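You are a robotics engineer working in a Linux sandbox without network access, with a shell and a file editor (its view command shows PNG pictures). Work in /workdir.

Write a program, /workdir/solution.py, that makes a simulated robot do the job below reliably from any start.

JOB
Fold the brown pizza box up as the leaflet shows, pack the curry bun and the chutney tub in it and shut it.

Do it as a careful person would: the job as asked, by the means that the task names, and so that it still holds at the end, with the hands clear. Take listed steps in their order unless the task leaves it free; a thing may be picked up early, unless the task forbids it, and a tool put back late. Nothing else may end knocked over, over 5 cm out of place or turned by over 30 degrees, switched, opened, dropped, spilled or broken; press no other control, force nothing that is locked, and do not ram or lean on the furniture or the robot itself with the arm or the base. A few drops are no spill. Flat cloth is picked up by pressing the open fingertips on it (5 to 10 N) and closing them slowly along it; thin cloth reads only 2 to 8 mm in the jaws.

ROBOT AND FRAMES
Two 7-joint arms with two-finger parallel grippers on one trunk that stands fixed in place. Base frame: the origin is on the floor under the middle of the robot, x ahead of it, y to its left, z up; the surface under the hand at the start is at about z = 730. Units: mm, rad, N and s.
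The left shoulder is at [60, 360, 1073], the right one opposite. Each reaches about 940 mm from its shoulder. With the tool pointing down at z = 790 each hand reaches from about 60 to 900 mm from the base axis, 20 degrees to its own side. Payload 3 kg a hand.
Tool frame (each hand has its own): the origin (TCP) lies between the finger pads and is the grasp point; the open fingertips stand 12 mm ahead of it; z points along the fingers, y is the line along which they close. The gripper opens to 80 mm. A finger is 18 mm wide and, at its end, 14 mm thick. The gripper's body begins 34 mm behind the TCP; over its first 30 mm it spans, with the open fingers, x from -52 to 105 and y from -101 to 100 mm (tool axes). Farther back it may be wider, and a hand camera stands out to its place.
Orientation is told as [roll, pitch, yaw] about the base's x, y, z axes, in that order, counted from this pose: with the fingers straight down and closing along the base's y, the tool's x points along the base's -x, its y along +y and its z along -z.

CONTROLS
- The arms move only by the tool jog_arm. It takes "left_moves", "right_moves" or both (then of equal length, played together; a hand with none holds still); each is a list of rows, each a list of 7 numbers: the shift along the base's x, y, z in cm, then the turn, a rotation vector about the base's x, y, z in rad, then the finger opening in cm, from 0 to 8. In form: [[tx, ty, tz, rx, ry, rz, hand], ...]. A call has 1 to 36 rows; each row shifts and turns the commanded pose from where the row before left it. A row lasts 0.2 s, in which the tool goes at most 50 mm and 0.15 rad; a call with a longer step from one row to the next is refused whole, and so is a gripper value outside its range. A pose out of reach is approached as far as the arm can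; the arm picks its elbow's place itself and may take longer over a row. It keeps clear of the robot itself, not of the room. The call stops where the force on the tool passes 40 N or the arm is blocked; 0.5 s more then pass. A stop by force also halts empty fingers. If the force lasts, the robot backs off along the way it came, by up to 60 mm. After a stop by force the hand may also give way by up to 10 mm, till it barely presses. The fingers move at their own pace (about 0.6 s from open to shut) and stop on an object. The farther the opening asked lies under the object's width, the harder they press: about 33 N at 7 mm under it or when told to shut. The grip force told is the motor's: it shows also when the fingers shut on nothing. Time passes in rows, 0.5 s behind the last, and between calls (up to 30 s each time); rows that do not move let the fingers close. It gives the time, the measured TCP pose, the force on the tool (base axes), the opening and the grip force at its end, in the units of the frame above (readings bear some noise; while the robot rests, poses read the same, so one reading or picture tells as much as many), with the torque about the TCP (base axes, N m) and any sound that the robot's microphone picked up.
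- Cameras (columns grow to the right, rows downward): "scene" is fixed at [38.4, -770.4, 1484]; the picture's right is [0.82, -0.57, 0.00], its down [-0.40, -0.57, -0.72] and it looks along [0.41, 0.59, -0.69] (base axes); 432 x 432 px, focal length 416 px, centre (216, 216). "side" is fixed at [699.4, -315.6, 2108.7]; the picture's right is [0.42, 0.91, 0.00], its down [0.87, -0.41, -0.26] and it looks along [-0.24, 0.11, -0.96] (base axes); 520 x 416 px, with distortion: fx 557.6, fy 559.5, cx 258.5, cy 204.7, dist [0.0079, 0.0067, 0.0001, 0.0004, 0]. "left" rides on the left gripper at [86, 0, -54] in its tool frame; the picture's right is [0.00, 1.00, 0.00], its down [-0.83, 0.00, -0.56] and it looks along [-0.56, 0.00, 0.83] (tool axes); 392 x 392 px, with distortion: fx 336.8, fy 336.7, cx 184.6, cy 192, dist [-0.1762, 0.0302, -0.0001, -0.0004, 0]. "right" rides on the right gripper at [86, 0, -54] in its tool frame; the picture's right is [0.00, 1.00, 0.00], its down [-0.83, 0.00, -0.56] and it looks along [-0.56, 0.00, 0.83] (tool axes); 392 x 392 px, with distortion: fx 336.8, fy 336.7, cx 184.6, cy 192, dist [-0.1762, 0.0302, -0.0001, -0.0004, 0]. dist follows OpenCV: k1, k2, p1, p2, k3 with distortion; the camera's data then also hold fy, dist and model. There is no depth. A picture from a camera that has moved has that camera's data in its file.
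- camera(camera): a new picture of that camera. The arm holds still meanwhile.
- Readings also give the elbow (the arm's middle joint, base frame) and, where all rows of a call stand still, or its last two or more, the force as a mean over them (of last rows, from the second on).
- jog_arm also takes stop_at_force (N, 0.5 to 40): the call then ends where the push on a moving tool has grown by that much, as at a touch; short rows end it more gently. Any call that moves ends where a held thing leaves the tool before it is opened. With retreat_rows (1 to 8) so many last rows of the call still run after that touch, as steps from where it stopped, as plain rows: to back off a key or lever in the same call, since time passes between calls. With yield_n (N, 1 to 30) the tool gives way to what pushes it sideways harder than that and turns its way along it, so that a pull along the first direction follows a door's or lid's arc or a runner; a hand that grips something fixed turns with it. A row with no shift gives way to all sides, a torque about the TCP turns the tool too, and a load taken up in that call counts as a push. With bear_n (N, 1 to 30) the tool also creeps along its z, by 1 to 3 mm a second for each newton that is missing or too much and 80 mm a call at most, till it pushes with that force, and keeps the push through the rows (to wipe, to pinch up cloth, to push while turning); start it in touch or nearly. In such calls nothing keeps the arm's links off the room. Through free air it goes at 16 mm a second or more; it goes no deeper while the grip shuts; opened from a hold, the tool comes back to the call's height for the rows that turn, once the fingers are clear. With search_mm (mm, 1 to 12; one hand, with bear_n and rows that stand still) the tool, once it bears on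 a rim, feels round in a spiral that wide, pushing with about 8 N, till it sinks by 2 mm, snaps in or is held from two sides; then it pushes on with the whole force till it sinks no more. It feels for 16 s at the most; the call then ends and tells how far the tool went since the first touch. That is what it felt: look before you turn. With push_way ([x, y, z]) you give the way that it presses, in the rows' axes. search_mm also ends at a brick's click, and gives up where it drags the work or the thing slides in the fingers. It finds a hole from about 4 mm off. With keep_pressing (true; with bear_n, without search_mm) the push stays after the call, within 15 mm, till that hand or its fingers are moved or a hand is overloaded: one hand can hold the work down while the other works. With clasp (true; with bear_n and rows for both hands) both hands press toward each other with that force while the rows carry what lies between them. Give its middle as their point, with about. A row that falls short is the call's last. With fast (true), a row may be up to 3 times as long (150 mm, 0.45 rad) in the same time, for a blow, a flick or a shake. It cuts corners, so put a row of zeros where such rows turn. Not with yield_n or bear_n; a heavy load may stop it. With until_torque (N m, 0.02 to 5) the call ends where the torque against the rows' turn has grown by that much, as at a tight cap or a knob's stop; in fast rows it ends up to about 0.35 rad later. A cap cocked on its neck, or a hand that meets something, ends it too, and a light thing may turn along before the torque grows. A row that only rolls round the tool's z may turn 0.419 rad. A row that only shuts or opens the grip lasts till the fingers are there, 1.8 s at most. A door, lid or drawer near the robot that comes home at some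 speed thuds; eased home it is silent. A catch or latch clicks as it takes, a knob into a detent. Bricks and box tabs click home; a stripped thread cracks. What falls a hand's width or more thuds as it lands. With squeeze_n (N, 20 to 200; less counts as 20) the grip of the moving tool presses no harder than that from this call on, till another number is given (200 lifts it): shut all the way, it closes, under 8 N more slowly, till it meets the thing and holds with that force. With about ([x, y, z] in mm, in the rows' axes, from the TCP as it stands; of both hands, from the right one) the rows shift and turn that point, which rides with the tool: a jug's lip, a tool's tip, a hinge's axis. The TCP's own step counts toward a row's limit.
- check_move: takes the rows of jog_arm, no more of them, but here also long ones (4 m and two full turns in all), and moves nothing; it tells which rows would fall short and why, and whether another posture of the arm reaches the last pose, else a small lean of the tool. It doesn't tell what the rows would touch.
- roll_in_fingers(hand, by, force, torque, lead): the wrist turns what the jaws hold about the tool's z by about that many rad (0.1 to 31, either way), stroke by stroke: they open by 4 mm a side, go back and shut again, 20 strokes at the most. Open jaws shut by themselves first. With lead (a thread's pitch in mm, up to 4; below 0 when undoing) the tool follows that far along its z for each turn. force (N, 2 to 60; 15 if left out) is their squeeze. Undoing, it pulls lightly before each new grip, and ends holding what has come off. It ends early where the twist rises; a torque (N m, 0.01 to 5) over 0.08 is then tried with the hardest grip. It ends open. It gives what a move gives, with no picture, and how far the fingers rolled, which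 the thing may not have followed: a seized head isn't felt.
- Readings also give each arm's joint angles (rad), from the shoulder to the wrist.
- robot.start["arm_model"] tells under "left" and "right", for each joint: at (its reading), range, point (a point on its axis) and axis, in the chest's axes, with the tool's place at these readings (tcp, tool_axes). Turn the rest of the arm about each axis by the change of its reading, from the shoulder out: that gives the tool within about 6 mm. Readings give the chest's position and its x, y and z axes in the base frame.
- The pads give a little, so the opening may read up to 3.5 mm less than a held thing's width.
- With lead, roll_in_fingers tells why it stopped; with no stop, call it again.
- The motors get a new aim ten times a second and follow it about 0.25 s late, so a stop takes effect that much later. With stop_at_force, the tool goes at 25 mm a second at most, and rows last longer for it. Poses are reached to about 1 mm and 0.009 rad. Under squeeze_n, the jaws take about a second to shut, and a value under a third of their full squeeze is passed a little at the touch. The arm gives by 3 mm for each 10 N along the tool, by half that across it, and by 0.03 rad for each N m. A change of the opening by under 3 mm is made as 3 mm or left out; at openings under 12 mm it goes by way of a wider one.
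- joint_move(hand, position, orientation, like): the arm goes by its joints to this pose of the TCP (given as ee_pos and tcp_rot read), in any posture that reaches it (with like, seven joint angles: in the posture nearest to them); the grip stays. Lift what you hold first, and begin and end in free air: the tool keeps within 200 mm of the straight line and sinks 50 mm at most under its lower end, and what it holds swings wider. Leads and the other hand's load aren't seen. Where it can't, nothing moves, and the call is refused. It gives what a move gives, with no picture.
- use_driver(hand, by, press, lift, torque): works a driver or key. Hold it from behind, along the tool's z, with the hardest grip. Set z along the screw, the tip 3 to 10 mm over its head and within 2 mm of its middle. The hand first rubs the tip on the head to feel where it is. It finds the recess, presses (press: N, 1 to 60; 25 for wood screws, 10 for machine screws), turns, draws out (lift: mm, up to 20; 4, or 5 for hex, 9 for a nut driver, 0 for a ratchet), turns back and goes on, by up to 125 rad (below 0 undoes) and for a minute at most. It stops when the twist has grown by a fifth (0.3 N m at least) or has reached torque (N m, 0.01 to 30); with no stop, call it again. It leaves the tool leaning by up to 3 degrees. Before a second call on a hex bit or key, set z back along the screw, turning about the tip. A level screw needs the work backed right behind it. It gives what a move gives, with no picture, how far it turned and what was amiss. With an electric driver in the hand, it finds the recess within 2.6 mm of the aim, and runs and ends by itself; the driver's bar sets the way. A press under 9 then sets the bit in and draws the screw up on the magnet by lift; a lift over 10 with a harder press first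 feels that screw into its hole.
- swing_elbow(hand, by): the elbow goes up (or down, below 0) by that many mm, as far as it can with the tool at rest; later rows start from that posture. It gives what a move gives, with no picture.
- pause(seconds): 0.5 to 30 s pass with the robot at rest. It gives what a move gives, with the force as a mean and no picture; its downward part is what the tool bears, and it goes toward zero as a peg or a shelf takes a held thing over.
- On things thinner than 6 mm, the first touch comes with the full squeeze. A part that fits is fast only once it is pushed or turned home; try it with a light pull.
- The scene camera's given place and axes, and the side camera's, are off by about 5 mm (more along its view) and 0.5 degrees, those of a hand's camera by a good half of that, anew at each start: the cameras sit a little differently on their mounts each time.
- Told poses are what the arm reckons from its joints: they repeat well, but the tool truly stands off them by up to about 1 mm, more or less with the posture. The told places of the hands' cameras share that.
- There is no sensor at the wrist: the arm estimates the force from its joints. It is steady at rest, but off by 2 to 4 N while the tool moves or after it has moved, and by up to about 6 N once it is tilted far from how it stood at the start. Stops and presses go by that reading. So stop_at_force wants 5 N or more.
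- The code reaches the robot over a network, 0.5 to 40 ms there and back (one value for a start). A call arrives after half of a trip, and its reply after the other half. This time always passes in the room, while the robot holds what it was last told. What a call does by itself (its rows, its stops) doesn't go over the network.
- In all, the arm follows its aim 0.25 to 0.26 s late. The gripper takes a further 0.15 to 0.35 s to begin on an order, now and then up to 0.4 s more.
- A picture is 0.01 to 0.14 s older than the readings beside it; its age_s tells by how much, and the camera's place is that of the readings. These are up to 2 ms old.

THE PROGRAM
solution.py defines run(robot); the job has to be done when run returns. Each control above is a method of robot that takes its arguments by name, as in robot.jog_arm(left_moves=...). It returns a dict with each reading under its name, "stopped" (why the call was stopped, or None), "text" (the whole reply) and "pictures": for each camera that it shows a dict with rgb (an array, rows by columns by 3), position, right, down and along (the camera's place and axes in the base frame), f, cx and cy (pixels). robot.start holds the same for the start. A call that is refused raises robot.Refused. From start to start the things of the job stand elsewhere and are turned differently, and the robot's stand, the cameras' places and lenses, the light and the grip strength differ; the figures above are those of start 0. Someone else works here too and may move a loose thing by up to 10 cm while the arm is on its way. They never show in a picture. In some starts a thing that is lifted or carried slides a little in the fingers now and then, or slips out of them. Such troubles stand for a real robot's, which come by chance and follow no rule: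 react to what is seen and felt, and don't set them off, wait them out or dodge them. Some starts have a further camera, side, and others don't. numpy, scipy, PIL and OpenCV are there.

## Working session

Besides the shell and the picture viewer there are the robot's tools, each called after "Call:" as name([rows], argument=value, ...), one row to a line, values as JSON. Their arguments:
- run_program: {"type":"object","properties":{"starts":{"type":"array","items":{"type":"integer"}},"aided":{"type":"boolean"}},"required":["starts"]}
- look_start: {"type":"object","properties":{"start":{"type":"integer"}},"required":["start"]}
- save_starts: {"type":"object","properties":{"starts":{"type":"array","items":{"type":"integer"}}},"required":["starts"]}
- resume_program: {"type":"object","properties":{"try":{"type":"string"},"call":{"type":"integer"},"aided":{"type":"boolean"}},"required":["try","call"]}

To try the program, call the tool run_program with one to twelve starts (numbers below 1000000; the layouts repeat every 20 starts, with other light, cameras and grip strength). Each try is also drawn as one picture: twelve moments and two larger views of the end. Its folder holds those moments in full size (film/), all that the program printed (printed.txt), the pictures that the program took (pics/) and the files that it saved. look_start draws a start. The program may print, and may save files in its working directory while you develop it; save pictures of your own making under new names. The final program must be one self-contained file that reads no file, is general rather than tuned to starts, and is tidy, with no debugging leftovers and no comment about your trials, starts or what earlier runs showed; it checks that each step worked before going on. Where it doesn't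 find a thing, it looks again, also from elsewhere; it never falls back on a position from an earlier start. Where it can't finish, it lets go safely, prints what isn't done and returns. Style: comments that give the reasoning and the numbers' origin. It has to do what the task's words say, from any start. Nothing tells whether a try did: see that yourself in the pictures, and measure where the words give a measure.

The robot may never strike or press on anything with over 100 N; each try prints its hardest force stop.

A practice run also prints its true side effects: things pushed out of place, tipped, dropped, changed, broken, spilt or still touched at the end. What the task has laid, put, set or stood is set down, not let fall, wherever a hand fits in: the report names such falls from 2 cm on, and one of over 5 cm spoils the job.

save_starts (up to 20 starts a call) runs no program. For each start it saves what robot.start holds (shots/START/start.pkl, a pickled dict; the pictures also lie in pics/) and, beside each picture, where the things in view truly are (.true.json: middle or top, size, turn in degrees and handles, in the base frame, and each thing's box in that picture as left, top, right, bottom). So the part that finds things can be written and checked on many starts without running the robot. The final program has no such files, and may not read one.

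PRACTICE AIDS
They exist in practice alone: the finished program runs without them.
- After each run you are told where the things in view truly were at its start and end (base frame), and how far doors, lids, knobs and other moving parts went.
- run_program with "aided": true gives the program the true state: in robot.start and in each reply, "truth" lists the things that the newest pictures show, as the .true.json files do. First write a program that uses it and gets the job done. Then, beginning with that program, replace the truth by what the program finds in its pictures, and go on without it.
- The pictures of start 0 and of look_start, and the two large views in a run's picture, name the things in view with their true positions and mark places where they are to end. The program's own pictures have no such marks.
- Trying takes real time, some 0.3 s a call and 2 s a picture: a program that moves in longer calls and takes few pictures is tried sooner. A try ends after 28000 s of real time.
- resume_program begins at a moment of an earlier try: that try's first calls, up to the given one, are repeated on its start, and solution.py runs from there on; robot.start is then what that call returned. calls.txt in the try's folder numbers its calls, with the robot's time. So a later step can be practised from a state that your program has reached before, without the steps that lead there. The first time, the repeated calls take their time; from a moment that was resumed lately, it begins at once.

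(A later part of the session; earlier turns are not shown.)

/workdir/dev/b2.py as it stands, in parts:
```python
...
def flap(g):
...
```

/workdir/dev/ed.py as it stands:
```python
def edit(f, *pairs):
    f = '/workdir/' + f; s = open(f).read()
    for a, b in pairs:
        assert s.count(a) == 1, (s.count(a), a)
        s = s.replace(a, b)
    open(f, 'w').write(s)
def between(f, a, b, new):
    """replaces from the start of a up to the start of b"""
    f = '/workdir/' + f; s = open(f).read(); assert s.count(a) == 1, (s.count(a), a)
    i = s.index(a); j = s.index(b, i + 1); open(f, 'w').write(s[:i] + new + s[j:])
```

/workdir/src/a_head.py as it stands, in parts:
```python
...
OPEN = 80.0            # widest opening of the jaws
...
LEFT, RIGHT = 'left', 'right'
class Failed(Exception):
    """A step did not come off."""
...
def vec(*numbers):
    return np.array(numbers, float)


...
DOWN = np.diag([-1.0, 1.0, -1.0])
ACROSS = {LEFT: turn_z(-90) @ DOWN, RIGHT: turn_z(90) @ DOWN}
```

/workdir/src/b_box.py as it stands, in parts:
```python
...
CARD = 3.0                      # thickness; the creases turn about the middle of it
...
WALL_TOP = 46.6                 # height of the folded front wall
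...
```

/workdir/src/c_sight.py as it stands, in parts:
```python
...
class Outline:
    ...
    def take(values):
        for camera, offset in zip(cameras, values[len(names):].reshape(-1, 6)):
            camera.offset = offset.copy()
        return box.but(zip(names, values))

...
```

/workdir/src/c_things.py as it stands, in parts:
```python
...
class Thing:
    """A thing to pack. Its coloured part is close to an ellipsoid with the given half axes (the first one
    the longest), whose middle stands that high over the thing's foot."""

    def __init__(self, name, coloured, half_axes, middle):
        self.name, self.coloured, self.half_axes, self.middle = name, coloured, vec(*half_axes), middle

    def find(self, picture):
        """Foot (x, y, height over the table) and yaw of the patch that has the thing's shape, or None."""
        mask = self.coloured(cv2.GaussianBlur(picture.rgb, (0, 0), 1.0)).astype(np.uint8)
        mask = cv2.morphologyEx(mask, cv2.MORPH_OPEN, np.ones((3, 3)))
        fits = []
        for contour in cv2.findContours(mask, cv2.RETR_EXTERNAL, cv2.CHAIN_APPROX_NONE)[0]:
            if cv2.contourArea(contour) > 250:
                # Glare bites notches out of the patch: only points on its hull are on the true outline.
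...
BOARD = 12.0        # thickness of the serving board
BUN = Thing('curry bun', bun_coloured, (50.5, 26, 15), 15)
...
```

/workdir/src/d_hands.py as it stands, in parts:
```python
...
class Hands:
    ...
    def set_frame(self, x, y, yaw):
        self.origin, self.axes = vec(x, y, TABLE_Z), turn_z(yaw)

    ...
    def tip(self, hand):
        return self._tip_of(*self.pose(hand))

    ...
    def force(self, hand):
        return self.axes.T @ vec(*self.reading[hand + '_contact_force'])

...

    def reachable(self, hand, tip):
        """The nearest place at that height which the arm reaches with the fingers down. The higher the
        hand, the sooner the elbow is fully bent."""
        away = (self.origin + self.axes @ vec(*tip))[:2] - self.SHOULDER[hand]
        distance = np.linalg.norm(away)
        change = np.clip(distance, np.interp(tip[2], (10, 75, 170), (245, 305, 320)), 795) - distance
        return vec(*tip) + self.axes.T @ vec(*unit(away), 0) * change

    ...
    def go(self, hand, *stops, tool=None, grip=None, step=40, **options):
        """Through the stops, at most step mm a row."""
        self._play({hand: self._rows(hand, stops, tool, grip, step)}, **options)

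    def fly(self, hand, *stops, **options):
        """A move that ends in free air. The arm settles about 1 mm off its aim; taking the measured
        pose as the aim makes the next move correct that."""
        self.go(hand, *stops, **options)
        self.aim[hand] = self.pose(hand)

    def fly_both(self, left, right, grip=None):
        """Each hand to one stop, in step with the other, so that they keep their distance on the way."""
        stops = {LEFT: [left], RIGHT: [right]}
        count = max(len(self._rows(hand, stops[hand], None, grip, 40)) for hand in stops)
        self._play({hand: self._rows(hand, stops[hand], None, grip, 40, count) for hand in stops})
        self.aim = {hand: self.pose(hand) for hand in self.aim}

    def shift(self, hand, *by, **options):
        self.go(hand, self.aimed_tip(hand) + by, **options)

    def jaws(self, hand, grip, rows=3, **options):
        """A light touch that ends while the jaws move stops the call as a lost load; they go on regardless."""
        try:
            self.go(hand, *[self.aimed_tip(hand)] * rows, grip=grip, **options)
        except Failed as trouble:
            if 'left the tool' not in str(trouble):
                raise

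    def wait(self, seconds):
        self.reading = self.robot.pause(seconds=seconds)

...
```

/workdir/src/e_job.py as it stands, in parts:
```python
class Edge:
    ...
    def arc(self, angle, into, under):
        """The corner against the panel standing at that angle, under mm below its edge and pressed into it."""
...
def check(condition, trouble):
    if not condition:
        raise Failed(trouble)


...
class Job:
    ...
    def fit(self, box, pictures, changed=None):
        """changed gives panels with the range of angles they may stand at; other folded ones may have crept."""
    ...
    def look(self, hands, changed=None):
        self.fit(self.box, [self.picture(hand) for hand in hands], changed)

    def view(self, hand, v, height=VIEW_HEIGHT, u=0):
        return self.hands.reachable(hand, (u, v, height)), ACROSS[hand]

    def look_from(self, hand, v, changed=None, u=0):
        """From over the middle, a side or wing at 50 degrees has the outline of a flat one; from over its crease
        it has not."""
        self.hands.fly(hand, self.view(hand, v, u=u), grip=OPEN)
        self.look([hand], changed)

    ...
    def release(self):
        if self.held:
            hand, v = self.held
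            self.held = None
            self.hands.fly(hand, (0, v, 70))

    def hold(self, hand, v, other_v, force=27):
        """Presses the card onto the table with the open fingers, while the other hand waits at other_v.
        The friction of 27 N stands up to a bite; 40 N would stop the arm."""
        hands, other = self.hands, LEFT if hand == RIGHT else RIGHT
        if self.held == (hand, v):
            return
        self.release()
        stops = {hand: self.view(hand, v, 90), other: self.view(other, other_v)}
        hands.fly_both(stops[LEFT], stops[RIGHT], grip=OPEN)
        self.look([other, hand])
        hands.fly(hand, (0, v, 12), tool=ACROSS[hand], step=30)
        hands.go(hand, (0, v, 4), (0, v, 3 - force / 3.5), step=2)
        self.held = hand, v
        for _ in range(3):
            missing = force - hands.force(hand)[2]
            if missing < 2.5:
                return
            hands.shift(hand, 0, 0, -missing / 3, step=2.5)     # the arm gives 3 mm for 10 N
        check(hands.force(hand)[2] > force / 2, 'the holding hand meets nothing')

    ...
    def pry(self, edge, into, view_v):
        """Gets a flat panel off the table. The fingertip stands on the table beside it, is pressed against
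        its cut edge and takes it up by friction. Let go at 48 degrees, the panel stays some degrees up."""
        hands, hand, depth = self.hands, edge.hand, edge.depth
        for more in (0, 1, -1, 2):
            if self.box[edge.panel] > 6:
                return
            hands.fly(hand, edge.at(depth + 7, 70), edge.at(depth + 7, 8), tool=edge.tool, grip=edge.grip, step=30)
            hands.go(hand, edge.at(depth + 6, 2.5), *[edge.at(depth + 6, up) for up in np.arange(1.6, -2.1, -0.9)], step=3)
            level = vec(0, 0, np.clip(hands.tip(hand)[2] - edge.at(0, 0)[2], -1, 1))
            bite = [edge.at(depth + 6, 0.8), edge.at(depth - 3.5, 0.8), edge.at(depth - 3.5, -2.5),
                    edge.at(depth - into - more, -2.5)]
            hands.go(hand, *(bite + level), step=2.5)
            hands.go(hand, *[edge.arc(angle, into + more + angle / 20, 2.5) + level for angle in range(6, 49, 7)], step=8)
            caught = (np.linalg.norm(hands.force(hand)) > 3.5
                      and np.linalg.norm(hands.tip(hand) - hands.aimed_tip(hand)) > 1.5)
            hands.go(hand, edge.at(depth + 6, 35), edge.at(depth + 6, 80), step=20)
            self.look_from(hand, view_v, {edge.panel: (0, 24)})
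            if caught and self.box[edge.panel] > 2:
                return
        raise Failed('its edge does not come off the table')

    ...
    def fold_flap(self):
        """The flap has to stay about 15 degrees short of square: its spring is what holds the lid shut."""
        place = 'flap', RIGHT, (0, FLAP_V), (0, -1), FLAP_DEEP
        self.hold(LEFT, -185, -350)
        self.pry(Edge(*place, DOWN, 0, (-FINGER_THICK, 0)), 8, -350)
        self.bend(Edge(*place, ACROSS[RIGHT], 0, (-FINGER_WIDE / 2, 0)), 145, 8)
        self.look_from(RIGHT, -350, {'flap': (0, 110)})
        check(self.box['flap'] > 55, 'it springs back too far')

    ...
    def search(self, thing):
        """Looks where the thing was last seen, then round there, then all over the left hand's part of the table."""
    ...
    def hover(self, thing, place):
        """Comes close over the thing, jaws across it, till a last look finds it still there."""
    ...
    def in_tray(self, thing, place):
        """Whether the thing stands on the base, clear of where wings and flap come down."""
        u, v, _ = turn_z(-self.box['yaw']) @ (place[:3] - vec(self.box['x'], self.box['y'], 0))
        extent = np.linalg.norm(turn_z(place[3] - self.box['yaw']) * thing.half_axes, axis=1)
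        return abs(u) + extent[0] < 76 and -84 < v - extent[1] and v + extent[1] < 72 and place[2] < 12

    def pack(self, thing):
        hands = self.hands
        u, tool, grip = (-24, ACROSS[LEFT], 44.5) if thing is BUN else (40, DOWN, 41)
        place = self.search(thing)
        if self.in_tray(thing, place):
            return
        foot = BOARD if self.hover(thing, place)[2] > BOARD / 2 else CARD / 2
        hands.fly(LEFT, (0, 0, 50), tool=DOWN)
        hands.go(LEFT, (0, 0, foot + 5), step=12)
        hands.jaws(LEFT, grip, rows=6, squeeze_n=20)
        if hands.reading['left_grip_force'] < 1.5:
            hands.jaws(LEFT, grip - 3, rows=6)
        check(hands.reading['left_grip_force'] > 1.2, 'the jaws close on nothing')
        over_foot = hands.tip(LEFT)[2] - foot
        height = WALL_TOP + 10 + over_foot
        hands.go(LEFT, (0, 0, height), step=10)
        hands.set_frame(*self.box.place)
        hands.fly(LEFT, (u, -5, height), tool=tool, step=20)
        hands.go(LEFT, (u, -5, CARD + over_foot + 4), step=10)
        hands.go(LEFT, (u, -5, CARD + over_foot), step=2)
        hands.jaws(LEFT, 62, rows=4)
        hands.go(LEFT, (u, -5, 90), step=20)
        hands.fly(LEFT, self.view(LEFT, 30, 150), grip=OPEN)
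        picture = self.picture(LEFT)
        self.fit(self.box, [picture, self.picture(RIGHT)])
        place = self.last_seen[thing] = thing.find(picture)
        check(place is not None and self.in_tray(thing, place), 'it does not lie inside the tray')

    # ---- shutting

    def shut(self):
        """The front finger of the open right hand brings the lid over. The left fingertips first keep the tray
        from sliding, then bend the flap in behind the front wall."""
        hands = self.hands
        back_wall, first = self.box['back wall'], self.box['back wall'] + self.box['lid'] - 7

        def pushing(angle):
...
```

```bash
cd /workdir; grep -n "def shut" -A42 dev/b2.py | cut -c1-220 | head -130
```

```text
347:def shut(g):
348-    g.frame(); h = 'right'
349-    air(g, 'left', [(0,125,70)], rx(-40) @ RL, grip=0); g.go('left', [(0,98,43.5)], step=8); g.show('stop', ['left']); a = 35
350-    for a1 in (70,100,120,135,150,160):
351-        g.go(h, [push_path(t, np.interp(t,(90,150),(160,115))) for t in np.linspace(a+3,a1,4)], step=15); g.show(f'{a1}', [h]); a = a1
352-    g.go('left', [(0,140,55)]); g.show('left off', [])
353-    for t in (165,169,172,176,180,182):
354-        g.go(h, [push_path(t,115)], step=2); g.show(f'{t}', [h])
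355-    g.by(h, (0,0,15), step=5); g.show('off'); g.by(h, (0,0,65), step=10); g.show('off')
356-    g.last = g.r.pause(seconds=15); g.n += 1; g.show('later'); g.cam('left')
357-
358-def lean_path(a, r, t):
359-    """open hand closing along v: the front finger on the lid's outer face"""
360-    if a <= 90:
361-        c, s = cs(a); p = np.array([0, -91.6 - (43+r)*c - 1.5*s, 1.5 + (43+r)*s - 1.5*c])
362-    else:
363-        c, s = cs(a-90); p = np.array([0, -91.6 + r*s - 1.5*c, 44.5 + r*c + 1.5*s])
364-    y = 54 if 180 - a > t else 40
365-    return (p - rx(t) @ np.array([0,y,0]), rx(t) @ R0)
366-
367-def dwell(g):
368-    g.frame(); h = 'right'; a = now(g,'bw') + now(g,'lid') - 4
369-    q, R = push_path(a)
370-    g.go(h, [q + [0,-50,90]], R, grip=0); air(g, h, [q + [0,-45,0]], R); g.go(h, [q], step=20)
371-    g.go(h, [push_path(t) for t in np.linspace(a+3,103,12)], step=25); g.show('103', [h])
372-    g.last = g.r.pause(seconds=30); g.n += 1
373-    g.go(h, [push_path(t) for t in np.linspace(95,35,8)] + [(push_path(35)[0] + [0,-30,0], R)], step=25); g.show('back', [h])
374-    g.go('left', [(0,55,80),(0,150,150)], RL); g.show('off', [])
375-
376:def shut2(g):
377-    g.frame(); h = 'right'; RS = rx(-60) @ RR
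378-    g.go('left', [(0,170,130)], R0, grip=0); g.go('left', [(0,170,130)], RR)
379-    air(g, 'left', [(0,125,70)], RS, grip=0); g.go('left', [(0,97,45)], step=8); g.show('stop', ['left']); a = 35; log(sw(g))
380-    q, R = lean_path(a,160,30)
381-    air(g, h, [q + [0,-25,0]], R, grip=80)
382-    for a1 in (70,100,120,135,150,160,165):
383-        g.go(h, [lean_path(t, np.interp(t,(110,145),(160,87)), np.interp(t,(130,160),(30,20))) for t in np.linspace(a+3,a1,4)], step=15) if a1 < 160 else g.go(h, [top(-20, a1-90)], step=4)
384-        g.show(f'{a1}', [h]); a = a1
385-    g.cam('left')
386-
387-def top(v, a):
388-    return (np.array([0, v, 46 + (v + 91.6)*math.tan(math.radians(90-a))]) - rx(20) @ np.array([0,40,0]), rx(20) @ R0)
389-
390:def shut3(g):
391-    h = 'right'
392-    g.go(h, [top(-17, 76)], step=1.5); g.show('76', [h])
393-    g.go('left', [(0,112,45),(0,112,56.5)], step=8); g.cam('left')
394-    for v in (95,90,86,83):
395-        g.go('left', [(0,v,56.5)], step=3); g.show(f'flap {v}')
396-    for a in (79,82):
397-        g.go(h, [top(-17,a)], step=1); g.show(f'{a}')
398-    g.go('left', [(0,125,58)], step=5); g.show('left off', [])
399-    for a in (86,90,94):
400-        g.go(h, [top(-17,a)], step=1); g.show(f'{a}', [h])
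401-        if np.linalg.norm(g.force(h)) > 15: break
402-    g.cam('left')
403-    g.by(h, (0,-4,15), step=5); g.show('off'); g.by(h, (0,0,65), step=10)
404-    g.last = g.r.pause(seconds=10); g.n += 1; g.show('later', []); g.cam('left')
405-
406-def run(robot):
407-    staged(robot, [crease, base, lid1, dwell, shut2, shut3])
```

```bash
cd /workdir; sed -n 1,45p dev/x3.py | cut -c1-220; for r in 053_start10 054_start10 054_start19 054_start6 055_start4 056_start15 056_start5; do echo $r; grep -iE "g[0-9]+\.[0-9]/|^[0-9]+\.[0-9]" runs/$r/log.txt | head -14 | cut -c1-210; done
```

```text
def run(robot):
    spy = Spy(robot); H = spy.hands = Hands(spy)
    try: body(spy, H)
    except Failed as e: log('FAILED', e)
    spy.dump()
def tb(spy):
    b = spy.truth['brown pizza box']; return np.array([*b['centre'][:2], (b['yaw'] + 360) % 360 - 180.])
def body(spy, H):
    LIM = 3.5 if spy.start['left_ee_pos'][0] > 550 else 6.0
    H.take_posture(RIGHT, (470, -480, 200), ACROSS[RIGHT]); H.take_posture(LEFT, (470, 60, 200), ACROSS[LEFT])
    spy.camera(camera='left')
    b = spy.truth['curry bun']; yaw = (b['yaw'] + 90 + 135) % 180 - 135
    H.set_frame(*b['centre'][:2], yaw)
    H.fly(LEFT, (20, 0, 160), tool=DOWN); spy.camera(camera='left')
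    H.fly(LEFT, (0, 0, 70)); spy.camera(camera='left')
    H.go(LEFT, (0, 0, 16), step=15, grip=70); H.jaws(LEFT, 56)
    for g in (46, 43, 40, 37, 34):
        try: H.jaws(LEFT, g, rows=5)
        except Failed as e: log(e)
        log('asked', g, H.opening(LEFT), H.reading['left_grip_force'])
        if H.reading['left_grip_force'] > LIM: break
    H.shift(LEFT, 0, 0, 12, step=6); spy.camera(camera='left'); log(H.opening(LEFT), H.reading['left_grip_force'], spy.truth['curry bun'])
    H.shift(LEFT, 0, 0, 20, step=10);  H.shift(LEFT, 80, 0, 0, step=25); H.shift(LEFT, -80, 0, 0, step=25); H.shift(LEFT, 0, 0, -20, step=10); log(spy.truth['curry bun'])
    H.shift(LEFT, 0, 0, -12, step=3)
    try: H.jaws(LEFT, 64)
    except Failed as e: log(e)
    H.shift(LEFT, 0, 0, 100); spy.camera(camera='left')
    b = spy.truth['chutney tub']; H.set_frame(*b['centre'][:2], yaw)
    H.fly(LEFT, (20, 0, 140), grip=80); spy.camera(camera='left'); H.fly(LEFT, (0, 0, 70)); spy.camera(camera='left')
    H.go(LEFT, (0, 0, 16), step=15, grip=70); H.jaws(LEFT, 54)
    for g in (47, 44):
        H.jaws(LEFT, g, rows=5, squeeze_n=20); log('asked', g, H.opening(LEFT), H.reading['left_grip_force'])
        if H.reading['left_grip_force'] > LIM: break
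    H.shift(LEFT, 0, 0, 12, step=6); spy.camera(camera='left'); log(spy.truth['chutney tub']); H.shift(LEFT, 0, 0, -12, step=3)
    try: H.jaws(LEFT, 70)
    except Failed as e: log(e)
    H.shift(LEFT, 0, 0, 100); spy.camera(camera='left')
053_start10
054_start10
[44] body L(0.4 0.5 15.9) F(-0 -2 1) g48.6/1.2N
[46] body L(0.4 0.5 16.0) F(-0 -2 1) g48.8/1.0N STOP stopped in row 3 (left hand): the held thing left the tool; the commanded pose is now the measured one
054_start19
[50] body L(0.9 0.1 15.8) F(1 -1 -0) g46.9/1.5N STOP stopped in row 2 (left hand): the held thing left the tool; the commanded pose is now the measured one
054_start6
[47] body L(-0.9 0.2 16.1) F(1 1 0) g48.6/1.4N
055_start4
[31] body L(0.7 0.4 3.3) F(-1 -0 -0) g1.2/3.7N box<450 -178 731 -3/0> STOP stopped in row 5 (left hand): the force on the tool passed its limit at 40 N (the readings are from after the 
[56] body L(-0.3 -0.4 15.2) F(0 0 -0) g49.0/0.9N STOP stopped in row 2 (left hand): the held thing left the tool; the commanded pose is now the measured one
056_start15
[10] body L(-1.0 0.5 15.8) F(1 0 1) g46.6/1.9N
[11] body L(-1.0 0.5 15.8) F(1 0 1) g43.0/4.6N STOP stopped in row 4 (left hand): the held thing left the tool; the commanded pose is now the measured one
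[12] body L(-1.9 0.8 28.0) F(-0 0 -1) g43.0/4.9N bun<332 136 769 100/1>
43.0 4.9 {'name': 'curry bun', 'centre': [332.0, 136.0, 769.0], 'size': [52.0, 101.0, 30.0], 'yaw': 100.0, 'tilt': 1, 'foot_top_z': [754.0, 785.0]}
[14] body L(-0.7 0.2 47.6) F(1 2 -3) g43.0/4.1N bun<333 136 789 100/1>
[15] body L(79.4 0.6 47.7) F(-1 0 1) g43.0/4.5N bun<411 152 789 100/1>
[16] body L(-1.0 1.2 47.8) F(2 1 -1) g43.0/4.3N bun<332 137 789 101/1>
[17] body L(-0.7 0.7 28.0) F(2 -1 -0) g43.0/4.2N bun<332 136 769 100/1>
[18] body L(-0.6 0.7 15.8) F(1 -0 2) g43.0/4.6N bun<333 136 757 101/1>
056_start5
[10] body L(-0.1 0.1 14.4) F(-0 1 2) g46.6/1.5N
[11] body L(-0.1 0.1 14.4) F(-0 1 2) g42.8/4.2N STOP stopped in row 3 (left hand): the held thing left the tool; the commanded pose is now the measured one
[12] body L(-0.1 0.1 14.4) F(-0 1 2) g40.8/7.0N
[13] body L(-0.4 -0.3 26.2) F(-1 0 -2) g40.8/7.3N bun<394 92 769 144/0>
40.8 7.3 {'name': 'curry bun', 'centre': [394.0, 92.0, 769.0], 'size': [52.0, 101.0, 30.0], 'yaw': 144.0, 'tilt': 0, 'foot_top_z': [754.0, 784.0]}
[15] body L(-0.0 -0.1 46.6) F(-1 -0 -2) g40.8/7.0N bun<394 92 790 144/0>
[16] body L(79.8 0.3 46.4) F(-0 1 0) g40.8/7.3N bun<348 27 789 144/0>
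[17] body L(-0.5 0.2 46.3) F(1 1 -2) g40.8/6.2N bun<395 92 789 144/0>
[18] body L(0.0 -0.2 26.0) F(-1 1 0) g40.8/7.3N bun<394 92 769 144/0>
[19] body L(0.2 0.4 14.2) F(-1 1 -1) g40.8/7.0N bun<395 92 757 144/0>
```

View /workdir/runs/058_start4/film.png

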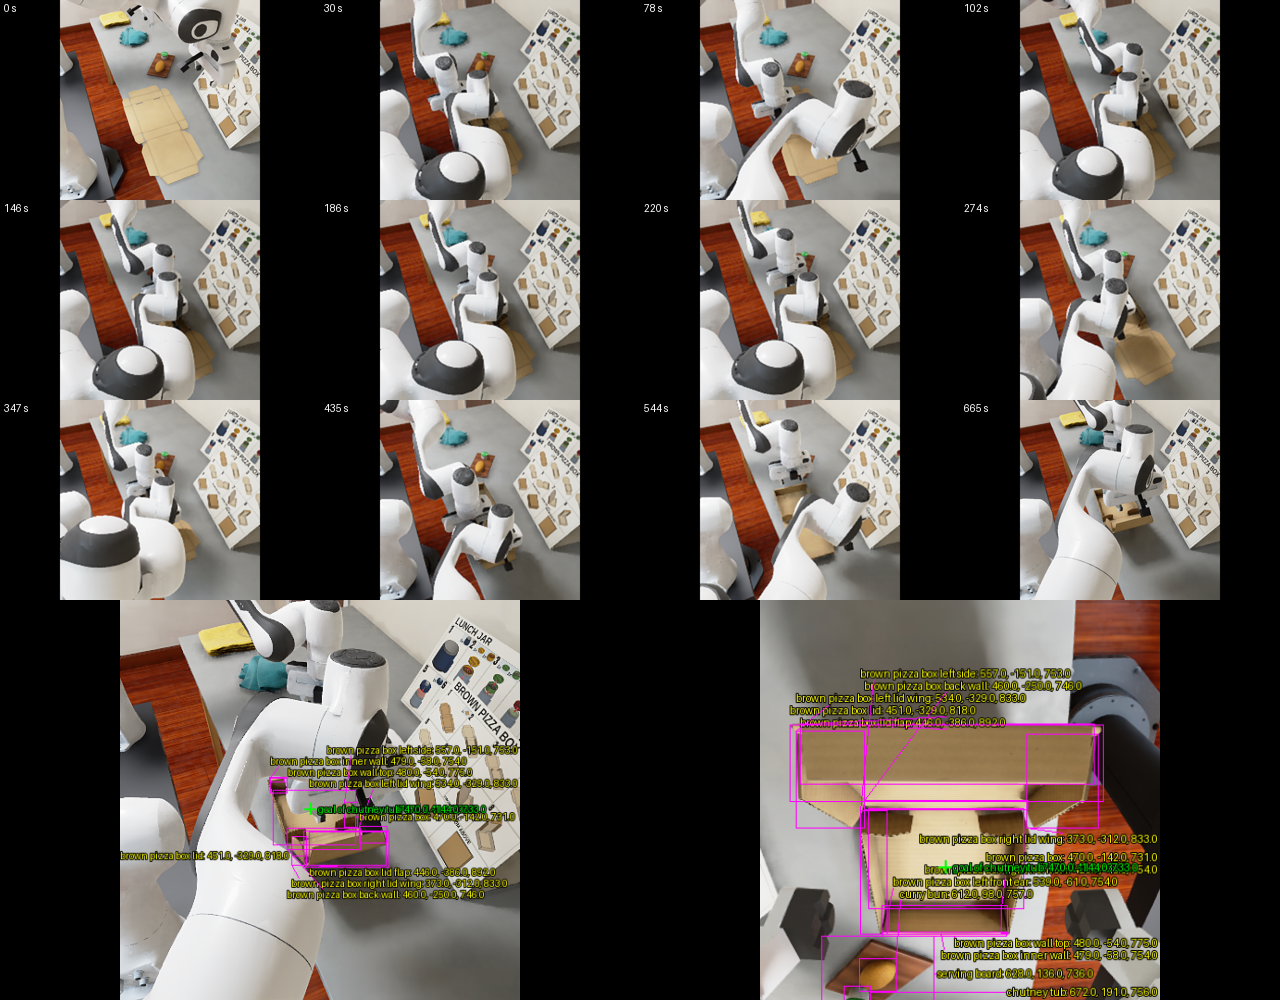

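```bash
cd /workdir; for r in 057_start0 057_start4 058_start4; do echo "#### $r"; ./lg $r "pry|^==|!!|fit" | grep -A3 -E "pry" | grep -E "pry|fit|!!" | cut -c1-150 | awk '{print}' | head -48; done
```

```text
#### 057_start0
[21] pry L(-97.8 58.1 10.1) F(-1 1 0) R(0.3 -55.5 2.9) F(-5 -5 27)
[22] pry L(-95.8 57.6 1.9) F(-1 0 5) R(0.3 -55.4 2.9) F(-4 -5 27)
[23] pry L(-86.5 57.9 2.1) F(-17 4 7) R(1.6 -55.6 2.9) F(0 -4 26) box<395 -231 731 3/0>
[24] pry L(-68.1 58.1 29.7) F(-2 -0 -2) R(2.8 -55.3 3.0) F(3 -3 25) box<397 -231 731 2/0>
[25] pry L(-95.5 58.4 81.9) F(-0 -0 -1) R(2.8 -55.3 3.1) F(3 -3 25)
    fit 0.75 0.2s err(0.9 -0.2 -0.0) Rs 52/0
[28] pry L(-97.4 58.0 9.7) F(-1 -0 1) R(-0.3 -55.0 3.0) F(3 -2 26)
[29] pry L(-95.7 57.6 1.9) F(-1 0 1) R(-0.4 -55.0 3.0) F(3 -3 25)
[30] pry L(-87.4 57.5 2.3) F(-18 2 6) R(0.3 -55.3 3.1) F(6 -3 25)
[31] pry L(-67.2 57.7 29.9) F(-1 0 -2) R(0.5 -55.2 3.0) F(6 -2 25) box<400 -232 731 0/0>
[32] pry L(-95.4 57.9 83.0) F(-1 -0 -1) R(0.3 -55.0 3.0) F(5 -3 25)
    fit 0.73 0.2s err(1.0 -0.5 0.3) Rs 52/0
[35] pry L(-96.6 58.1 9.8) F(-1 -0 -1) R(-1.1 -53.9 3.0) F(5 -2 24)
[36] pry L(-96.1 57.6 1.8) F(-1 0 3) R(-1.1 -53.9 3.0) F(4 -2 25)
[37] pry L(-87.2 57.6 1.8) F(-20 5 8) R(-0.4 -54.5 3.0) F(8 -3 24)
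[38] pry L(-73.6 58.7 29.5) F(-13 6 1) R(0.5 -54.6 2.8) F(9 -3 24) Rs=41 box<404 -234 731 -1/0>
[39] pry L(-95.9 58.3 82.4) F(-2 0 -0) R(-0.6 -54.1 2.8) F(6 -2 24) Rs=15
    fit 0.92 0.2s err(0.7 -0.8 -0.2) Rs 18/15
    fit 0.99 0.2s err(1.1 -0.6 -0.4) Rs 64/68
[67] pry L(97.5 58.4 10.8) F(-1 0 1) R(0.1 -54.6 3.0) F(-3 -5 26)
[68] pry L(96.0 58.3 2.9) F(-3 2 7) R(0.1 -54.6 3.0) F(-2 -4 25)
[69] pry L(87.3 60.8 2.7) F(13 0 1) g80.1/1.1N R(-1.0 -53.9 2.9) F(-6 -4 26) box<432 -213 731 1/0>
[70] pry L(68.0 58.1 30.8) F(-0 -0 1) R(-1.4 -53.4 2.7) F(-6 -3 25)
[71] pry L(95.6 58.1 82.6) F(-0 -0 -2) R(-1.1 -53.3 2.7) F(-5 -3 25)
    fit 0.99 0.2s err(0.8 -0.8 0.0) Ls 1/0
[74] pry L(96.9 57.2 10.1) F(-1 -0 -1) R(0.2 -55.2 2.7) F(-5 -2 28)
[75] pry L(97.0 58.3 2.8) F(-2 1 6) R(0.4 -54.7 2.6) F(-5 -2 28)
[76] pry L(87.8 60.3 2.6) F(14 -0 1) R(-0.7 -54.5 2.7) F(-7 -2 28) box<431 -211 731 2/0>
[77] pry L(67.8 58.5 30.3) F(-0 0 -1) R(-0.8 -54.1 2.7) F(-8 -1 28) Ls=9
[78] pry L(96.8 59.3 82.5) F(-1 -1 -0) R(-0.3 -54.1 2.7) F(-6 -0 28)
    fit 0.98 0.2s err(0.3 -0.5 -0.2) Ls 10/9
    fit 0.98 0.2s err(1.1 -0.3 0.0) Ls 67/69
#### 057_start4
[21] pry L(-96.9 58.5 9.1) F(-1 -0 -0) R(0.5 -54.8 3.1) F(-4 -6 28)
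[22] pry L(-96.0 58.0 1.4) F(-1 1 2) R(0.5 -54.8 3.1) F(-4 -6 28)
[23] pry L(-86.3 57.7 1.8) F(-16 5 7) R(2.9 -55.1 3.1) F(1 -6 26) box<443 -193 731 -3/0>
[24] pry L(-73.9 58.8 30.1) F(-13 5 2) R(4.1 -55.0 3.1) F(6 -3 26) Rs=41 box<445 -193 731 -4/0>
[25] pry L(-95.7 58.2 82.6) F(-1 -0 -2) R(3.9 -54.9 3.1) F(6 -3 26) Rs=14
    fit 0.60 0.2s err(-0.3 -0.9 0.1) Rs 90/14
    fit 0.86 0.2s err(-0.5 -0.9 -0.0) Rs 69/71
[53] pry L(98.2 58.8 9.8) F(-0 -1 -0) R(1.2 -55.1 3.2) F(-4 -5 28)
[54] pry L(96.2 57.7 2.3) F(-2 -0 3) R(1.2 -55.0 3.2) F(-3 -4 26)
[55] pry L(86.8 59.9 2.3) F(10 0 1) R(0.5 -54.3 2.8) F(-6 -4 28)
[56] pry L(68.4 57.7 30.5) F(-0 -1 -1) R(-0.1 -53.7 3.1) F(-5 -2 28) Ls=5 box<469 -218 731 1/0>
[57] pry L(96.0 58.6 81.6) F(-1 1 -1) R(0.1 -53.6 3.1) F(-3 -2 27)
    fit 0.85 0.2s err(-0.8 0.1 0.2) Ls 6/5
[60] pry L(97.3 57.5 10.8) F(-0 0 -1) R(1.3 -54.6 3.1) F(-4 -2 28)
[61] pry L(95.9 57.7 2.0) F(-2 2 3) R(1.3 -54.6 3.1) F(-3 -2 27)
[62] pry L(86.5 60.0 2.3) F(12 0 2) R(0.6 -53.4 3.1) F(-6 -2 28)
[63] pry L(72.4 60.8 30.6) F(9 1 0) R(0.1 -53.3 3.1) F(-7 -1 28) Ls=48 box<467 -217 731 2/0>
[64] pry L(96.1 58.5 82.1) F(0 0 -1) R(0.4 -53.3 3.1) F(-5 -1 28) Ls=19
    fit 0.88 0.2s err(-0.4 -0.3 -0.2) Ls 19/19
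    fit 0.87 0.2s err(-0.9 -0.2 -0.1) Ls 66/68
[103] pry L(-0.1 199.4 7.3) F(-1 0 -1) R(1.0 -55.3 3.2) F(-3 -4 27)
[104] pry L(0.1 197.7 0.2) F(-1 1 3) R(1.0 -55.3 3.2) F(-3 -4 27)
[105] pry L(0.8 190.5 0.4) F(-6 18 12) R(1.1 -55.5 3.2) F(-2 -5 26)
[106] pry L(-0.4 155.7 64.5) F(-1 -0 -2) R(1.3 -56.5 3.0) F(-3 -6 27)
[107] pry L(0.0 197.3 80.3) F(-1 1 -3) R(1.3 -56.4 3.0) F(-2 -6 26)
    fit 0.85 0.2s err(-0.5 -1.3 -0.3) fw -0/0
[110] pry L(0.4 199.5 7.8) F(-0 0 -1) R(0.4 -55.2 3.0) F(-2 -6 27)
[111] pry L(-0.1 197.7 0.2) F(-1 1 3) R(0.5 -55.1 3.0) F(-2 -5 26)
[112] pry L(0.2 190.8 0.2) F(-6 23 13) R(0.4 -55.4 3.1) F(-1 -6 26)
[113] pry L(0.6 156.2 63.8) F(-1 3 -0) R(0.7 -56.6 3.0) F(0 -7 27) fw=29 wt=28 iw=13
[114] pry L(-0.3 197.7 80.1) F(-0 0 -2) R(0.7 -56.5 3.0) F(-0 -7 28) fw=8 wt=10 iw=0
    fit 0.95 0.3s err(0.0 -1.0 -0.4) fw 12/8 wt 0/10
    fit 0.87 0.3s err(-0.4 -0.6 -0.6) Lfe 55/62 Rfe 54/63 fw 43/45
[183] pry L(-85.1 -187.7 9.6) F(-1 1 0) R(0.2 -298.1 2.9) F(-5 -3 28)
[184] pry L(-83.9 -186.6 2.8) F(-2 3 5) R(0.3 -298.1 2.9) F(-5 -3 28)
[185] pry L(-74.6 -187.4 2.1) F(-13 4 5) R(1.3 -298.4 3.0) F(-1 -3 26) box<473 -165 732 0/0>
[186] pry L(-58.1 -186.6 24.5) F(-2 1 -2) R(3.3 -298.4 3.0) F(4 -3 25) box<480 -165 732 -1/0>
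[187] pry L(-83.6 -186.1 82.4) F(-0 0 -1) R(3.2 -298.3 3.0) F(4 -3 25)
    fit 0.68 0.3s err(-1.1 -1.7 0.5) Rw 47/0
[190] pry L(-84.9 -186.8 10.5) F(0 1 -1) R(0.3 -298.4 3.0) F(3 -3 25)
[191] pry L(-82.9 -187.3 2.6) F(-1 1 3) R(0.3 -298.4 3.0) F(3 -3 25)
[192] pry L(-75.0 -188.2 1.9) F(-19 6 6) R(0.8 -298.8 3.0) F(6 -3 24)
[193] pry L(-57.2 -186.6 24.3) F(-1 0 -2) R(1.5 -298.6 3.0) F(8 -2 24) Rw=6 box<489 -167 732 -2/0>
[194] pry L(-82.1 -186.7 82.2) F(1 2 -0) R(1.3 -298.5 3.0) F(8 -2 25)
    fit 0.72 0.4s err(-0.9 -2.2 -0.1) Rw 43/6
[197] pry L(-85.3 -186.9 9.7) F(-1 1 -0) R(-2.8 -297.6 2.9) F(6 -3 25)
[198] pry L(-83.6 -187.7 2.2) F(-1 1 2) R(-2.9 -297.9 2.8) F(6 -2 25)
[199] pry L(-74.9 -188.8 1.7) F(-23 13 10) g80.2/0.9N R(-2.1 -299.0 3.1) F(11 -5 23) box<492 -168 732 -3/0>
#### 058_start4
[185] pry L(-85.8 -186.9 9.7) F(-2 -0 -0) R(0.4 -297.8 2.9) F(-6 -3 29)
[186] pry L(-83.3 -187.8 1.2) F(-1 0 0) R(0.5 -297.8 2.9) F(-6 -3 29)
[187] pry L(-80.1 -187.5 1.4) F(-28 13 10) g80.2/1.3N R(0.5 -297.8 2.9) F(-4 -3 27)
[188] pry L(-75.8 -187.1 4.4) F(4 0 3) box<452 -137 732 -2/0> STOP stopped in row 7 (left hand): the force on the tool passed its limit at 40 N (the r
!! fold the near wing Failed('stopped in row 7 (left hand): the force on the tool passed its limit at 40 N (the readings are from after the stop); the
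    fit 0.98 0.3s err(-0.3 -0.4 0.3)
    fit 0.89 0.4s err(-0.5 -0.0 0.4)
[206] pry L(-85.0 -188.1 10.6) F(-1 0 -1) R(0.4 -298.0 3.0) F(-4 -3 28)
[207] pry L(-83.5 -186.9 1.4) F(-2 2 3) R(0.4 -298.0 3.0) F(-4 -3 28)
[208] pry L(-74.9 -187.0 1.3) F(-21 9 8) g79.9/0.9N R(1.1 -298.4 3.2) F(-1 -4 26)
[209] pry L(-64.2 -185.9 19.5) F(-13 9 -1) g79.9/1.1N R(3.8 -299.1 3.1) F(8 -5 24) Rw=32 box<463 -139 732 -3/0>
[210] pry L(-83.4 -186.4 81.9) F(-1 -0 -0) R(3.5 -298.8 3.1) F(7 -4 25) Rw=10
    fit 0.79 0.3s err(-1.3 -1.3 0.1) Rw 9/10
    fit 0.94 0.4s err(2.2 -0.3 -0.1) Rw 97/97
[228] pry L(1.7 -166.2 2.9) F(-5 7 26) R(84.4 -278.9 10.7) F(-1 -2 -0)
[229] pry L(1.8 -166.3 2.9) F(-5 7 26) R(83.3 -278.1 2.2) F(-1 -2 6)
[230] pry L(-1.6 -167.5 3.1) F(-12 8 28) R(72.0 -281.9 2.4) F(20 -7 3) box<466 -140 732 -5/0>
[231] pry L(-0.5 -168.8 2.9) F(-9 3 26) R(57.3 -278.6 22.5) F(0 -1 -1) Lw=11
[232] pry L(-0.4 -168.7 2.9) F(-8 2 25) R(83.1 -278.1 82.0) F(1 -0 -1)
    fit 0.99 0.2s err(-0.1 -0.9 -0.6) Lw 9/11
    fit 0.96 0.4s err(1.5 -0.1 -0.1) Lw 86/92
[250] pry L(1.2 -186.9 3.0) F(-7 8 26) R(-0.8 -362.4 8.0) F(1 -1 -0) box<469 -142 732 -6/0>
[251] pry L(1.3 -186.8 3.0) F(-6 7 26) R(0.2 -362.7 0.4) F(-4 -1 7)
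[252] pry L(1.3 -186.9 3.0) F(-7 8 26) R(-0.1 -356.5 0.5) F(-3 -18 9)
[253] pry L(2.0 -186.0 2.9) F(-6 9 26) R(0.9 -345.2 24.3) F(2 -16 9) fl=45
[254] pry L(2.1 -186.2 2.9) F(-5 8 26) R(-0.3 -362.4 79.5) F(1 -0 -1) fl=18
    fit 0.98 0.3s err(0.2 -1.9 0.4) fl 18/18
    fit 0.51 0.5s err(0.3 -2.7 -0.6) fl 56/72
```

```bash
cd /workdir; cat > tmp/p.py <<'EOF'
import sys; sys.path.insert(0, 'dev')
from ed import *
edit('src/d_hands.py',
("""    def reachable(self, hand, tip):""", """    def grip_force(self, hand):
        return self.reading[hand + '_grip_force']

    def reachable(self, hand, tip):"""),
("""    def wait(self, seconds):""", """    def touch_down(self, hand):
        \"\"\"Lowers the hand slowly till it meets something; gives the fingertips' height there.\"\"\"
        try:
            self.shift(hand, 0, 0, -4 - self.tip(hand)[2], step=2.5, stop_at_force=6)
        except Failed:
            pass
        return self.tip(hand)[2]

    def wait(self, seconds):"""))
edit('src/c_things.py',
("""    the longest), whose middle stands that high over the thing's foot.\"\"\"

    def __init__(self, name, coloured, half_axes, middle):
        self.name, self.coloured, self.half_axes, self.middle = name, coloured, vec(*half_axes), middle
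""", """    the longest), whose middle stands that high over the thing's foot.\"\"\"

    def __init__(self, name, coloured, half_axes, middle):
        self.name, self.coloured, self.half_axes, self.middle = name, coloured, vec(*half_axes), middle
"""))
edit('src/e_job.py',
("""            hands.go(hand, *[edge.arc(angle, into + more + angle / 20, 2.5) + level for angle in range(6, 49, 7)], step=8)
""", """            press = into + more - max(hands.force(hand) @ edge.outward - 21, 0) / 2     # 2 N a mm; stay well under 40
            hands.go(hand, *[edge.arc(angle, press + angle / 20, 2.5) + level for angle in range(6, 49, 7)], step=8)
"""),
("""        self.look_from(RIGHT, -350, {'flap': (0, 110)})
        check(self.box['flap'] > 55""", """        self.release()
        self.hands.fly_both(self.view(LEFT, 55), (self.view(RIGHT, -260, u=-40)[0], DOWN), grip=OPEN)     # along the crease
        self.look([LEFT, RIGHT], {'flap': (0, 110)})
        check(self.box['flap'] > 55"""))
between('src/e_job.py', "    def pack(self, thing):", "    # ---- shutting", '''    def take(self, thing):
        """Takes the thing that lies under the hand, and gives the height of the fingertips over its foot."""
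        hands = self.hands
        hands.fly(LEFT, (0, 0, 50), tool=DOWN)
        foot = hands.touch_down(LEFT)       # on the board, the table or the card
        check(foot < BOARD + 6, 'a finger meets it from above')
        hands.go(LEFT, (0, 0, foot + 4.5), step=3)
        # The bun dents from 7 N on and gains about 1.2 N a mm, so the jaws shut by the least step, 3 mm.
        hands.jaws(LEFT, 56, squeeze_n=200 if thing is BUN else 20)
        for width in np.arange(46.5 if thing is BUN else 44, 34, -3.2):
            hands.jaws(LEFT, width, rows=5)
            if hands.grip_force(LEFT) > 2.8:
                return hands.tip(LEFT)[2] - foot
        raise Failed('the jaws close on nothing')

    def carry(self, tip, **options):
        """If the move is stopped with the thing still in the jaws, it is set down before anything else."""
        try:
            self.hands.fly(LEFT, tip, **options)
        except Failed:
            if self.hands.grip_force(LEFT) > 1.5:
                self.hands.touch_down(LEFT)
            raise
        check(self.hands.grip_force(LEFT) > 1.5, 'it has slipped out of the jaws')

    def pack(self, thing):
        """The bun goes lengthwise into the near half, the tub beside it: both stay clear of wings and flap."""
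        hands = self.hands
        u, tool = (-24, ACROSS[LEFT]) if thing is BUN else (40, DOWN)
        place = self.search(thing)
        if self.in_tray(thing, place):
            return
        self.hover(thing, place)
        over_foot = self.take(thing)
        height = WALL_TOP + 6 + over_foot
        self.carry((0, 0, height), step=10)
        hands.set_frame(*self.box.place)
        self.carry((u, -5, height), tool=tool, step=20)
        self.carry((u, -5, CARD + over_foot + 5), step=10)
        hands.go(LEFT, (u, -5, CARD + over_foot), step=2)
        hands.jaws(LEFT, 62, rows=4)
        hands.go(LEFT, (u, -5, 90), step=20)
        hands.fly(LEFT, self.view(LEFT, 30, 150), grip=OPEN)
        picture = self.picture(LEFT)
        self.fit(self.box, [picture, self.picture(RIGHT)])
        place = self.last_seen[thing] = thing.find(picture)
        check(place is not None and self.in_tray(thing, place), 'it does not lie inside the tray')

''')
EOF
python3 tmp/p.py && ./mk trust=1 tries=2 run=058_start4 after=raise
```

```text
resume 058_start4 call 305
```

Call:
resume_program(try="058_start4", call=305, aided=true)

```text
start 4: the program ran to its end; ended at 730 s after 57 calls; force stops 2, the hardest at 40 N; side effects: none; picture: runs/059_start4/film.png
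truly, at the start (base frame, mm): brown pizza box middle [441.0, -192.0, 731.0], turned 177.0 degrees; curry bun middle [603.0, 105.0, 757.0], turned 141.0 degrees; brown pizza box inside top [441.0, -194.0, 733.0], turned 177.0 degrees; chutney tub middle [672.0, 191.0, 756.0], turned 141.0 degrees; serving board middle [628.0, 136.0, 736.0], turned 141.0 degrees; pizza box leaflet middle [787.0, -308.0, 863.0], turned -98.0 degrees; brown pizza box left back ear middle [543.0, -310.0, 731.0], turned to 0.0 degrees (shut 90.0, open 0.0); brown pizza box left lid wing middle [528.0, -421.0, 731.0], turned to 0.0 degrees (shut 90.0, open 0.0); brown pizza box back wall middle [435.0, -305.0, 731.0], turned to -0.0 degrees (shut 90.0, open 0.0); brown pizza box lid middle [430.0, -413.0, 731.0], turned to 0.0 degrees (shut 90.0, open 0.0); brown pizza box left side middle [549.0, -198.0, 731.0], turned to 0.0 degrees (shut 90.0, open 0.0); brown pizza box inner wall middle [449.0, -30.0, 731.0], turned to 0.0 degrees (shut 90.0, open 0.0); brown pizza box left front ear middle [554.0, -82.0, 731.0], turned to -0.0 degrees (shut 90.0, open 0.0); brown pizza box wall top middle [448.0, -54.0, 731.0], turned to -0.0 degrees (shut 90.0, open 0.0); teal t-shirt middle [571.0, 490.0, 752.0], its own corners (two of the hem, then the upper outer ends) [[521.0, 467.0, 733.0], [576.0, 496.0, 732.0], [604.0, 428.0, 731.0], [528.0, 605.0, 731.0]], the middle of its top edge [617.0, 525.0, 732.0], 22% lying open; brown pizza box lid flap middle [424.0, -517.0, 731.0], turned to 0.0 degrees (shut 90.0, open 0.0)
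truly, at the end (base frame, mm): brown pizza box middle [471.0, -139.0, 731.0], turned 174.0 degrees; curry bun middle [447.0, -141.0, 748.0], turned 173.0 degrees; brown pizza box inside top [471.0, -141.0, 733.0], turned 174.0 degrees; chutney tub middle [513.0, -149.0, 747.0], turned 135.0 degrees; brown pizza box wall top middle [481.0, -51.0, 775.0], turned to 81.3 degrees (shut 90.0, open 0.0); brown pizza box front wall middle [481.0, -48.0, 753.0], turned to 89.4 degrees (shut 90.0, open 0.0); brown pizza box back wall middle [462.0, -231.0, 753.0], turned to 87.3 degrees (shut 90.0, open 0.0); brown pizza box inner wall middle [480.0, -55.0, 754.0], turned to 97.6 degrees (shut 90.0, open 0.0); brown pizza box lid flap middle [480.0, -60.0, 751.0], turned to 84.9 degrees (shut 90.0, open 0.0); brown pizza box left back ear middle [524.0, -234.0, 753.0], turned to 90.0 degrees (shut 90.0, open 0.0); brown pizza box right back ear middle [400.0, -221.0, 753.0], turned to 89.8 degrees (shut 90.0, open 0.0); serving board middle [628.0, 136.0, 736.0], turned 141.0 degrees; brown pizza box lid middle [471.0, -146.0, 771.0], turned to 94.7 degrees (shut 90.0, open 0.0); brown pizza box right lid wing middle [391.0, -136.0, 755.0], turned to 96.7 degrees (shut 90.0, open 0.0); brown pizza box left lid wing middle [552.0, -152.0, 755.0], turned to 90.4 degrees (shut 90.0, open 0.0); brown pizza box right side middle [385.0, -130.0, 753.0], turned to 89.5 degrees (shut 90.0, open 0.0)
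truly, parts that move: brown pizza box left back ear turns from 90 (shut) to 0 (open) degrees: 0 at the start, 0 to 161.7 on the way, 90 at the end; brown pizza box left lid wing turns from 90 (shut) to 0 (open) degrees: 0 at the start, 0 to 153.5 on the way, 90.4 at the end; brown pizza box back wall turns from 90 (shut) to 0 (open) degrees: -0 at the start, -0.2 to 90.8 on the way, 87.3 at the end; brown pizza box lid turns from 90 (shut) to 0 (open) degrees: 0 at the start, -1.1 to 94.7 on the way, 94.7 at the end; brown pizza box left side turns from 90 (shut) to 0 (open) degrees: 0 at the start, 0 to 88.7 on the way, 88.6 at the end; brown pizza box inner wall turns from 90 (shut) to 0 (open) degrees: 0 at the start, 0 to 97.9 on the way, 97.6 at the end; brown pizza box left front ear turns from 90 (shut) to 0 (open) degrees: -0 at the start, -0 to 89.5 on the way, 89.5 at the end; brown pizza box wall top turns from 90 (shut) to 0 (open) degrees: -0 at the start, -0 to 81.3 on the way, 81.3 at the end
The box is folded, packed and shut.
```

```bash
cd /workdir; ./lg 059
```

```text
== pack the curry bun t=620 elbows [array([ 265.,  345., 1327.]), array([   1., -635., 1239.])]
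[306] search L(617.0 119.1 150.7) F(-2 0 -1)
[308] hover L(19.6 -0.4 84.2) F(0 -0 -1)
[310] take L(0.3 0.1 49.7) F(0 -0 -0)
[311] touch_down L(0.1 0.2 12.3) F(0 -1 -0) STOP stopped in row 18 (left hand): the force on the tool changed by as much as was asked; the commanded pose now l
[312] take L(-0.0 -0.6 16.6) F(0 -1 -1)
[313] take L(-0.1 -0.6 16.7) F(0 -1 -1)
[314] take L(-0.1 -0.6 16.5) F(0 -0 -1) g47.3/1.8N
[315] take L(-0.1 -0.6 16.5) F(0 -0 -1) g38.6/11.5N STOP stopped in row 5 (left hand): the held thing left the tool; the commanded pose is now the measured one
[316] carry L(0.2 -0.2 56.6) F(-0 -2 -2) g44.2/2.8N bun<603 104 797 141/0>
[317] carry L(-24.2 -4.6 57.2) F(-1 -0 -2) g44.2/2.7N bun<446 -143 797 173/0>
[318] carry L(-24.6 -5.5 11.9) F(-1 0 -2) g44.2/1.9N bun<445 -144 752 173/0>
[319] pack L(-23.6 -5.2 7.6) F(-1 1 -0) g44.2/2.6N bun<446 -143 748 173/0>
[320] pack L(-23.5 -5.2 7.1) F(-1 1 -1)
[321] pack L(-23.9 -4.8 89.9) F(-2 1 -1)
[322] pack L(0.4 29.9 149.9) F(-1 -1 -2)
    fit 0.91 0.5s err(-0.4 -1.4 0.2)
== pack the chutney tub t=650 elbows [array([ 300.,  287., 1282.]), array([   1., -636., 1237.])]
[325] search L(667.5 206.9 150.2) F(-1 -1 -0)
[327] hover L(20.4 -0.1 85.3) F(-2 0 -0)
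[329] take L(0.1 0.7 50.3) F(-2 0 -1)
[330] touch_down L(0.2 0.3 12.3) F(-1 1 0) STOP stopped in row 17 (left hand): the force on the tool changed by as much as was asked; the commanded pose now l
[331] take L(0.2 -0.1 17.2) F(-1 0 -1)
[332] take L(0.1 -0.1 17.1) F(-1 0 -1)
[333] take L(0.1 -0.1 17.1) F(-2 0 -1)
[334] take L(0.1 -0.1 17.1) F(-1 0 -1) g42.7/18.1N
[335] carry L(-0.2 0.2 57.0) F(-0 0 -2) g42.7/18.5N tub<671 192 797 141/0>
[336] carry L(40.0 -5.5 56.8) F(0 0 -1) g42.7/18.7N tub<512 -152 796 135/0>
[337] carry L(39.5 -6.0 12.4) F(0 0 -1) g42.7/18.3N tub<512 -152 752 135/0>
[338] pack L(40.2 -4.9 8.8) F(-0 0 -1) g42.7/18.7N tub<513 -151 748 135/0>
[339] pack L(40.1 -4.9 8.8) F(-0 0 -1)
[340] pack L(40.2 -4.1 90.4) F(-0 1 -1)
[341] pack L(0.0 30.5 151.0) F(-2 1 -1)
    fit 0.94 0.5s err(-0.4 -1.5 0.2) fl 63/72
== shut the box t=682 elbows [array([ 299.,  287., 1284.]), array([   1., -636., 1237.])]
[344] shut L(-0.5 124.2 70.2) F(-0 1 -2)
[345] shut L(0.7 97.5 44.8) F(1 1 -2)
[346] shut R(0.1 -330.2 90.6) F(-0 -1 -1)
[347] shut R(0.5 -65.9 89.1) F(0 -1 2) bw=91 lid=45 box<471 -138 731 -6/0> bun<447 -140 748 173/0> tub<513 -148 747 135/0>
[348] shut R(0.3 -70.1 65.6) F(0 -2 0) lid=58
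[349] shut R(0.5 -56.5 50.3) F(0 -2 1) lid=75
[350] shut L(-0.0 96.6 57.0) F(0 3 -3) fl=82
[351] shut L(0.2 84.6 57.0) F(-0 4 -4) bw=89 lid=77 fl=105
[352] shut R(0.3 -55.5 43.4) F(-1 -5 3) Lbe=90 Rbe=89 bw=86 lid=86 fl=90 box<471 -140 731 -6/0> tub<513 -150 747 135/0>
[353] shut L(0.4 125.5 58.4) F(0 1 -3)
[354] shut R(0.5 -54.2 37.7) F(-0 -2 2) lid=89
[355] shut R(0.3 -53.8 32.8) F(-0 -1 4) lid=92 fl=87
[356] shut R(0.5 -53.4 29.1) F(-1 -0 5) lid=95
[357] shut R(0.1 -58.7 42.7) F(-1 -1 0)
[358] shut R(-0.1 -110.4 129.7) F(0 -1 -1)
[359] shut L(-0.1 170.8 149.6) F(-1 1 -1)
[360] fly_both L(-0.6 200.1 111.4) F(-1 1 -1) R(0.1 -199.3 109.5) F(0 -0 -0)
    fit 0.90 0.8s err(0.7 -1.0 0.0) lid 92/95
real time 164 s
```

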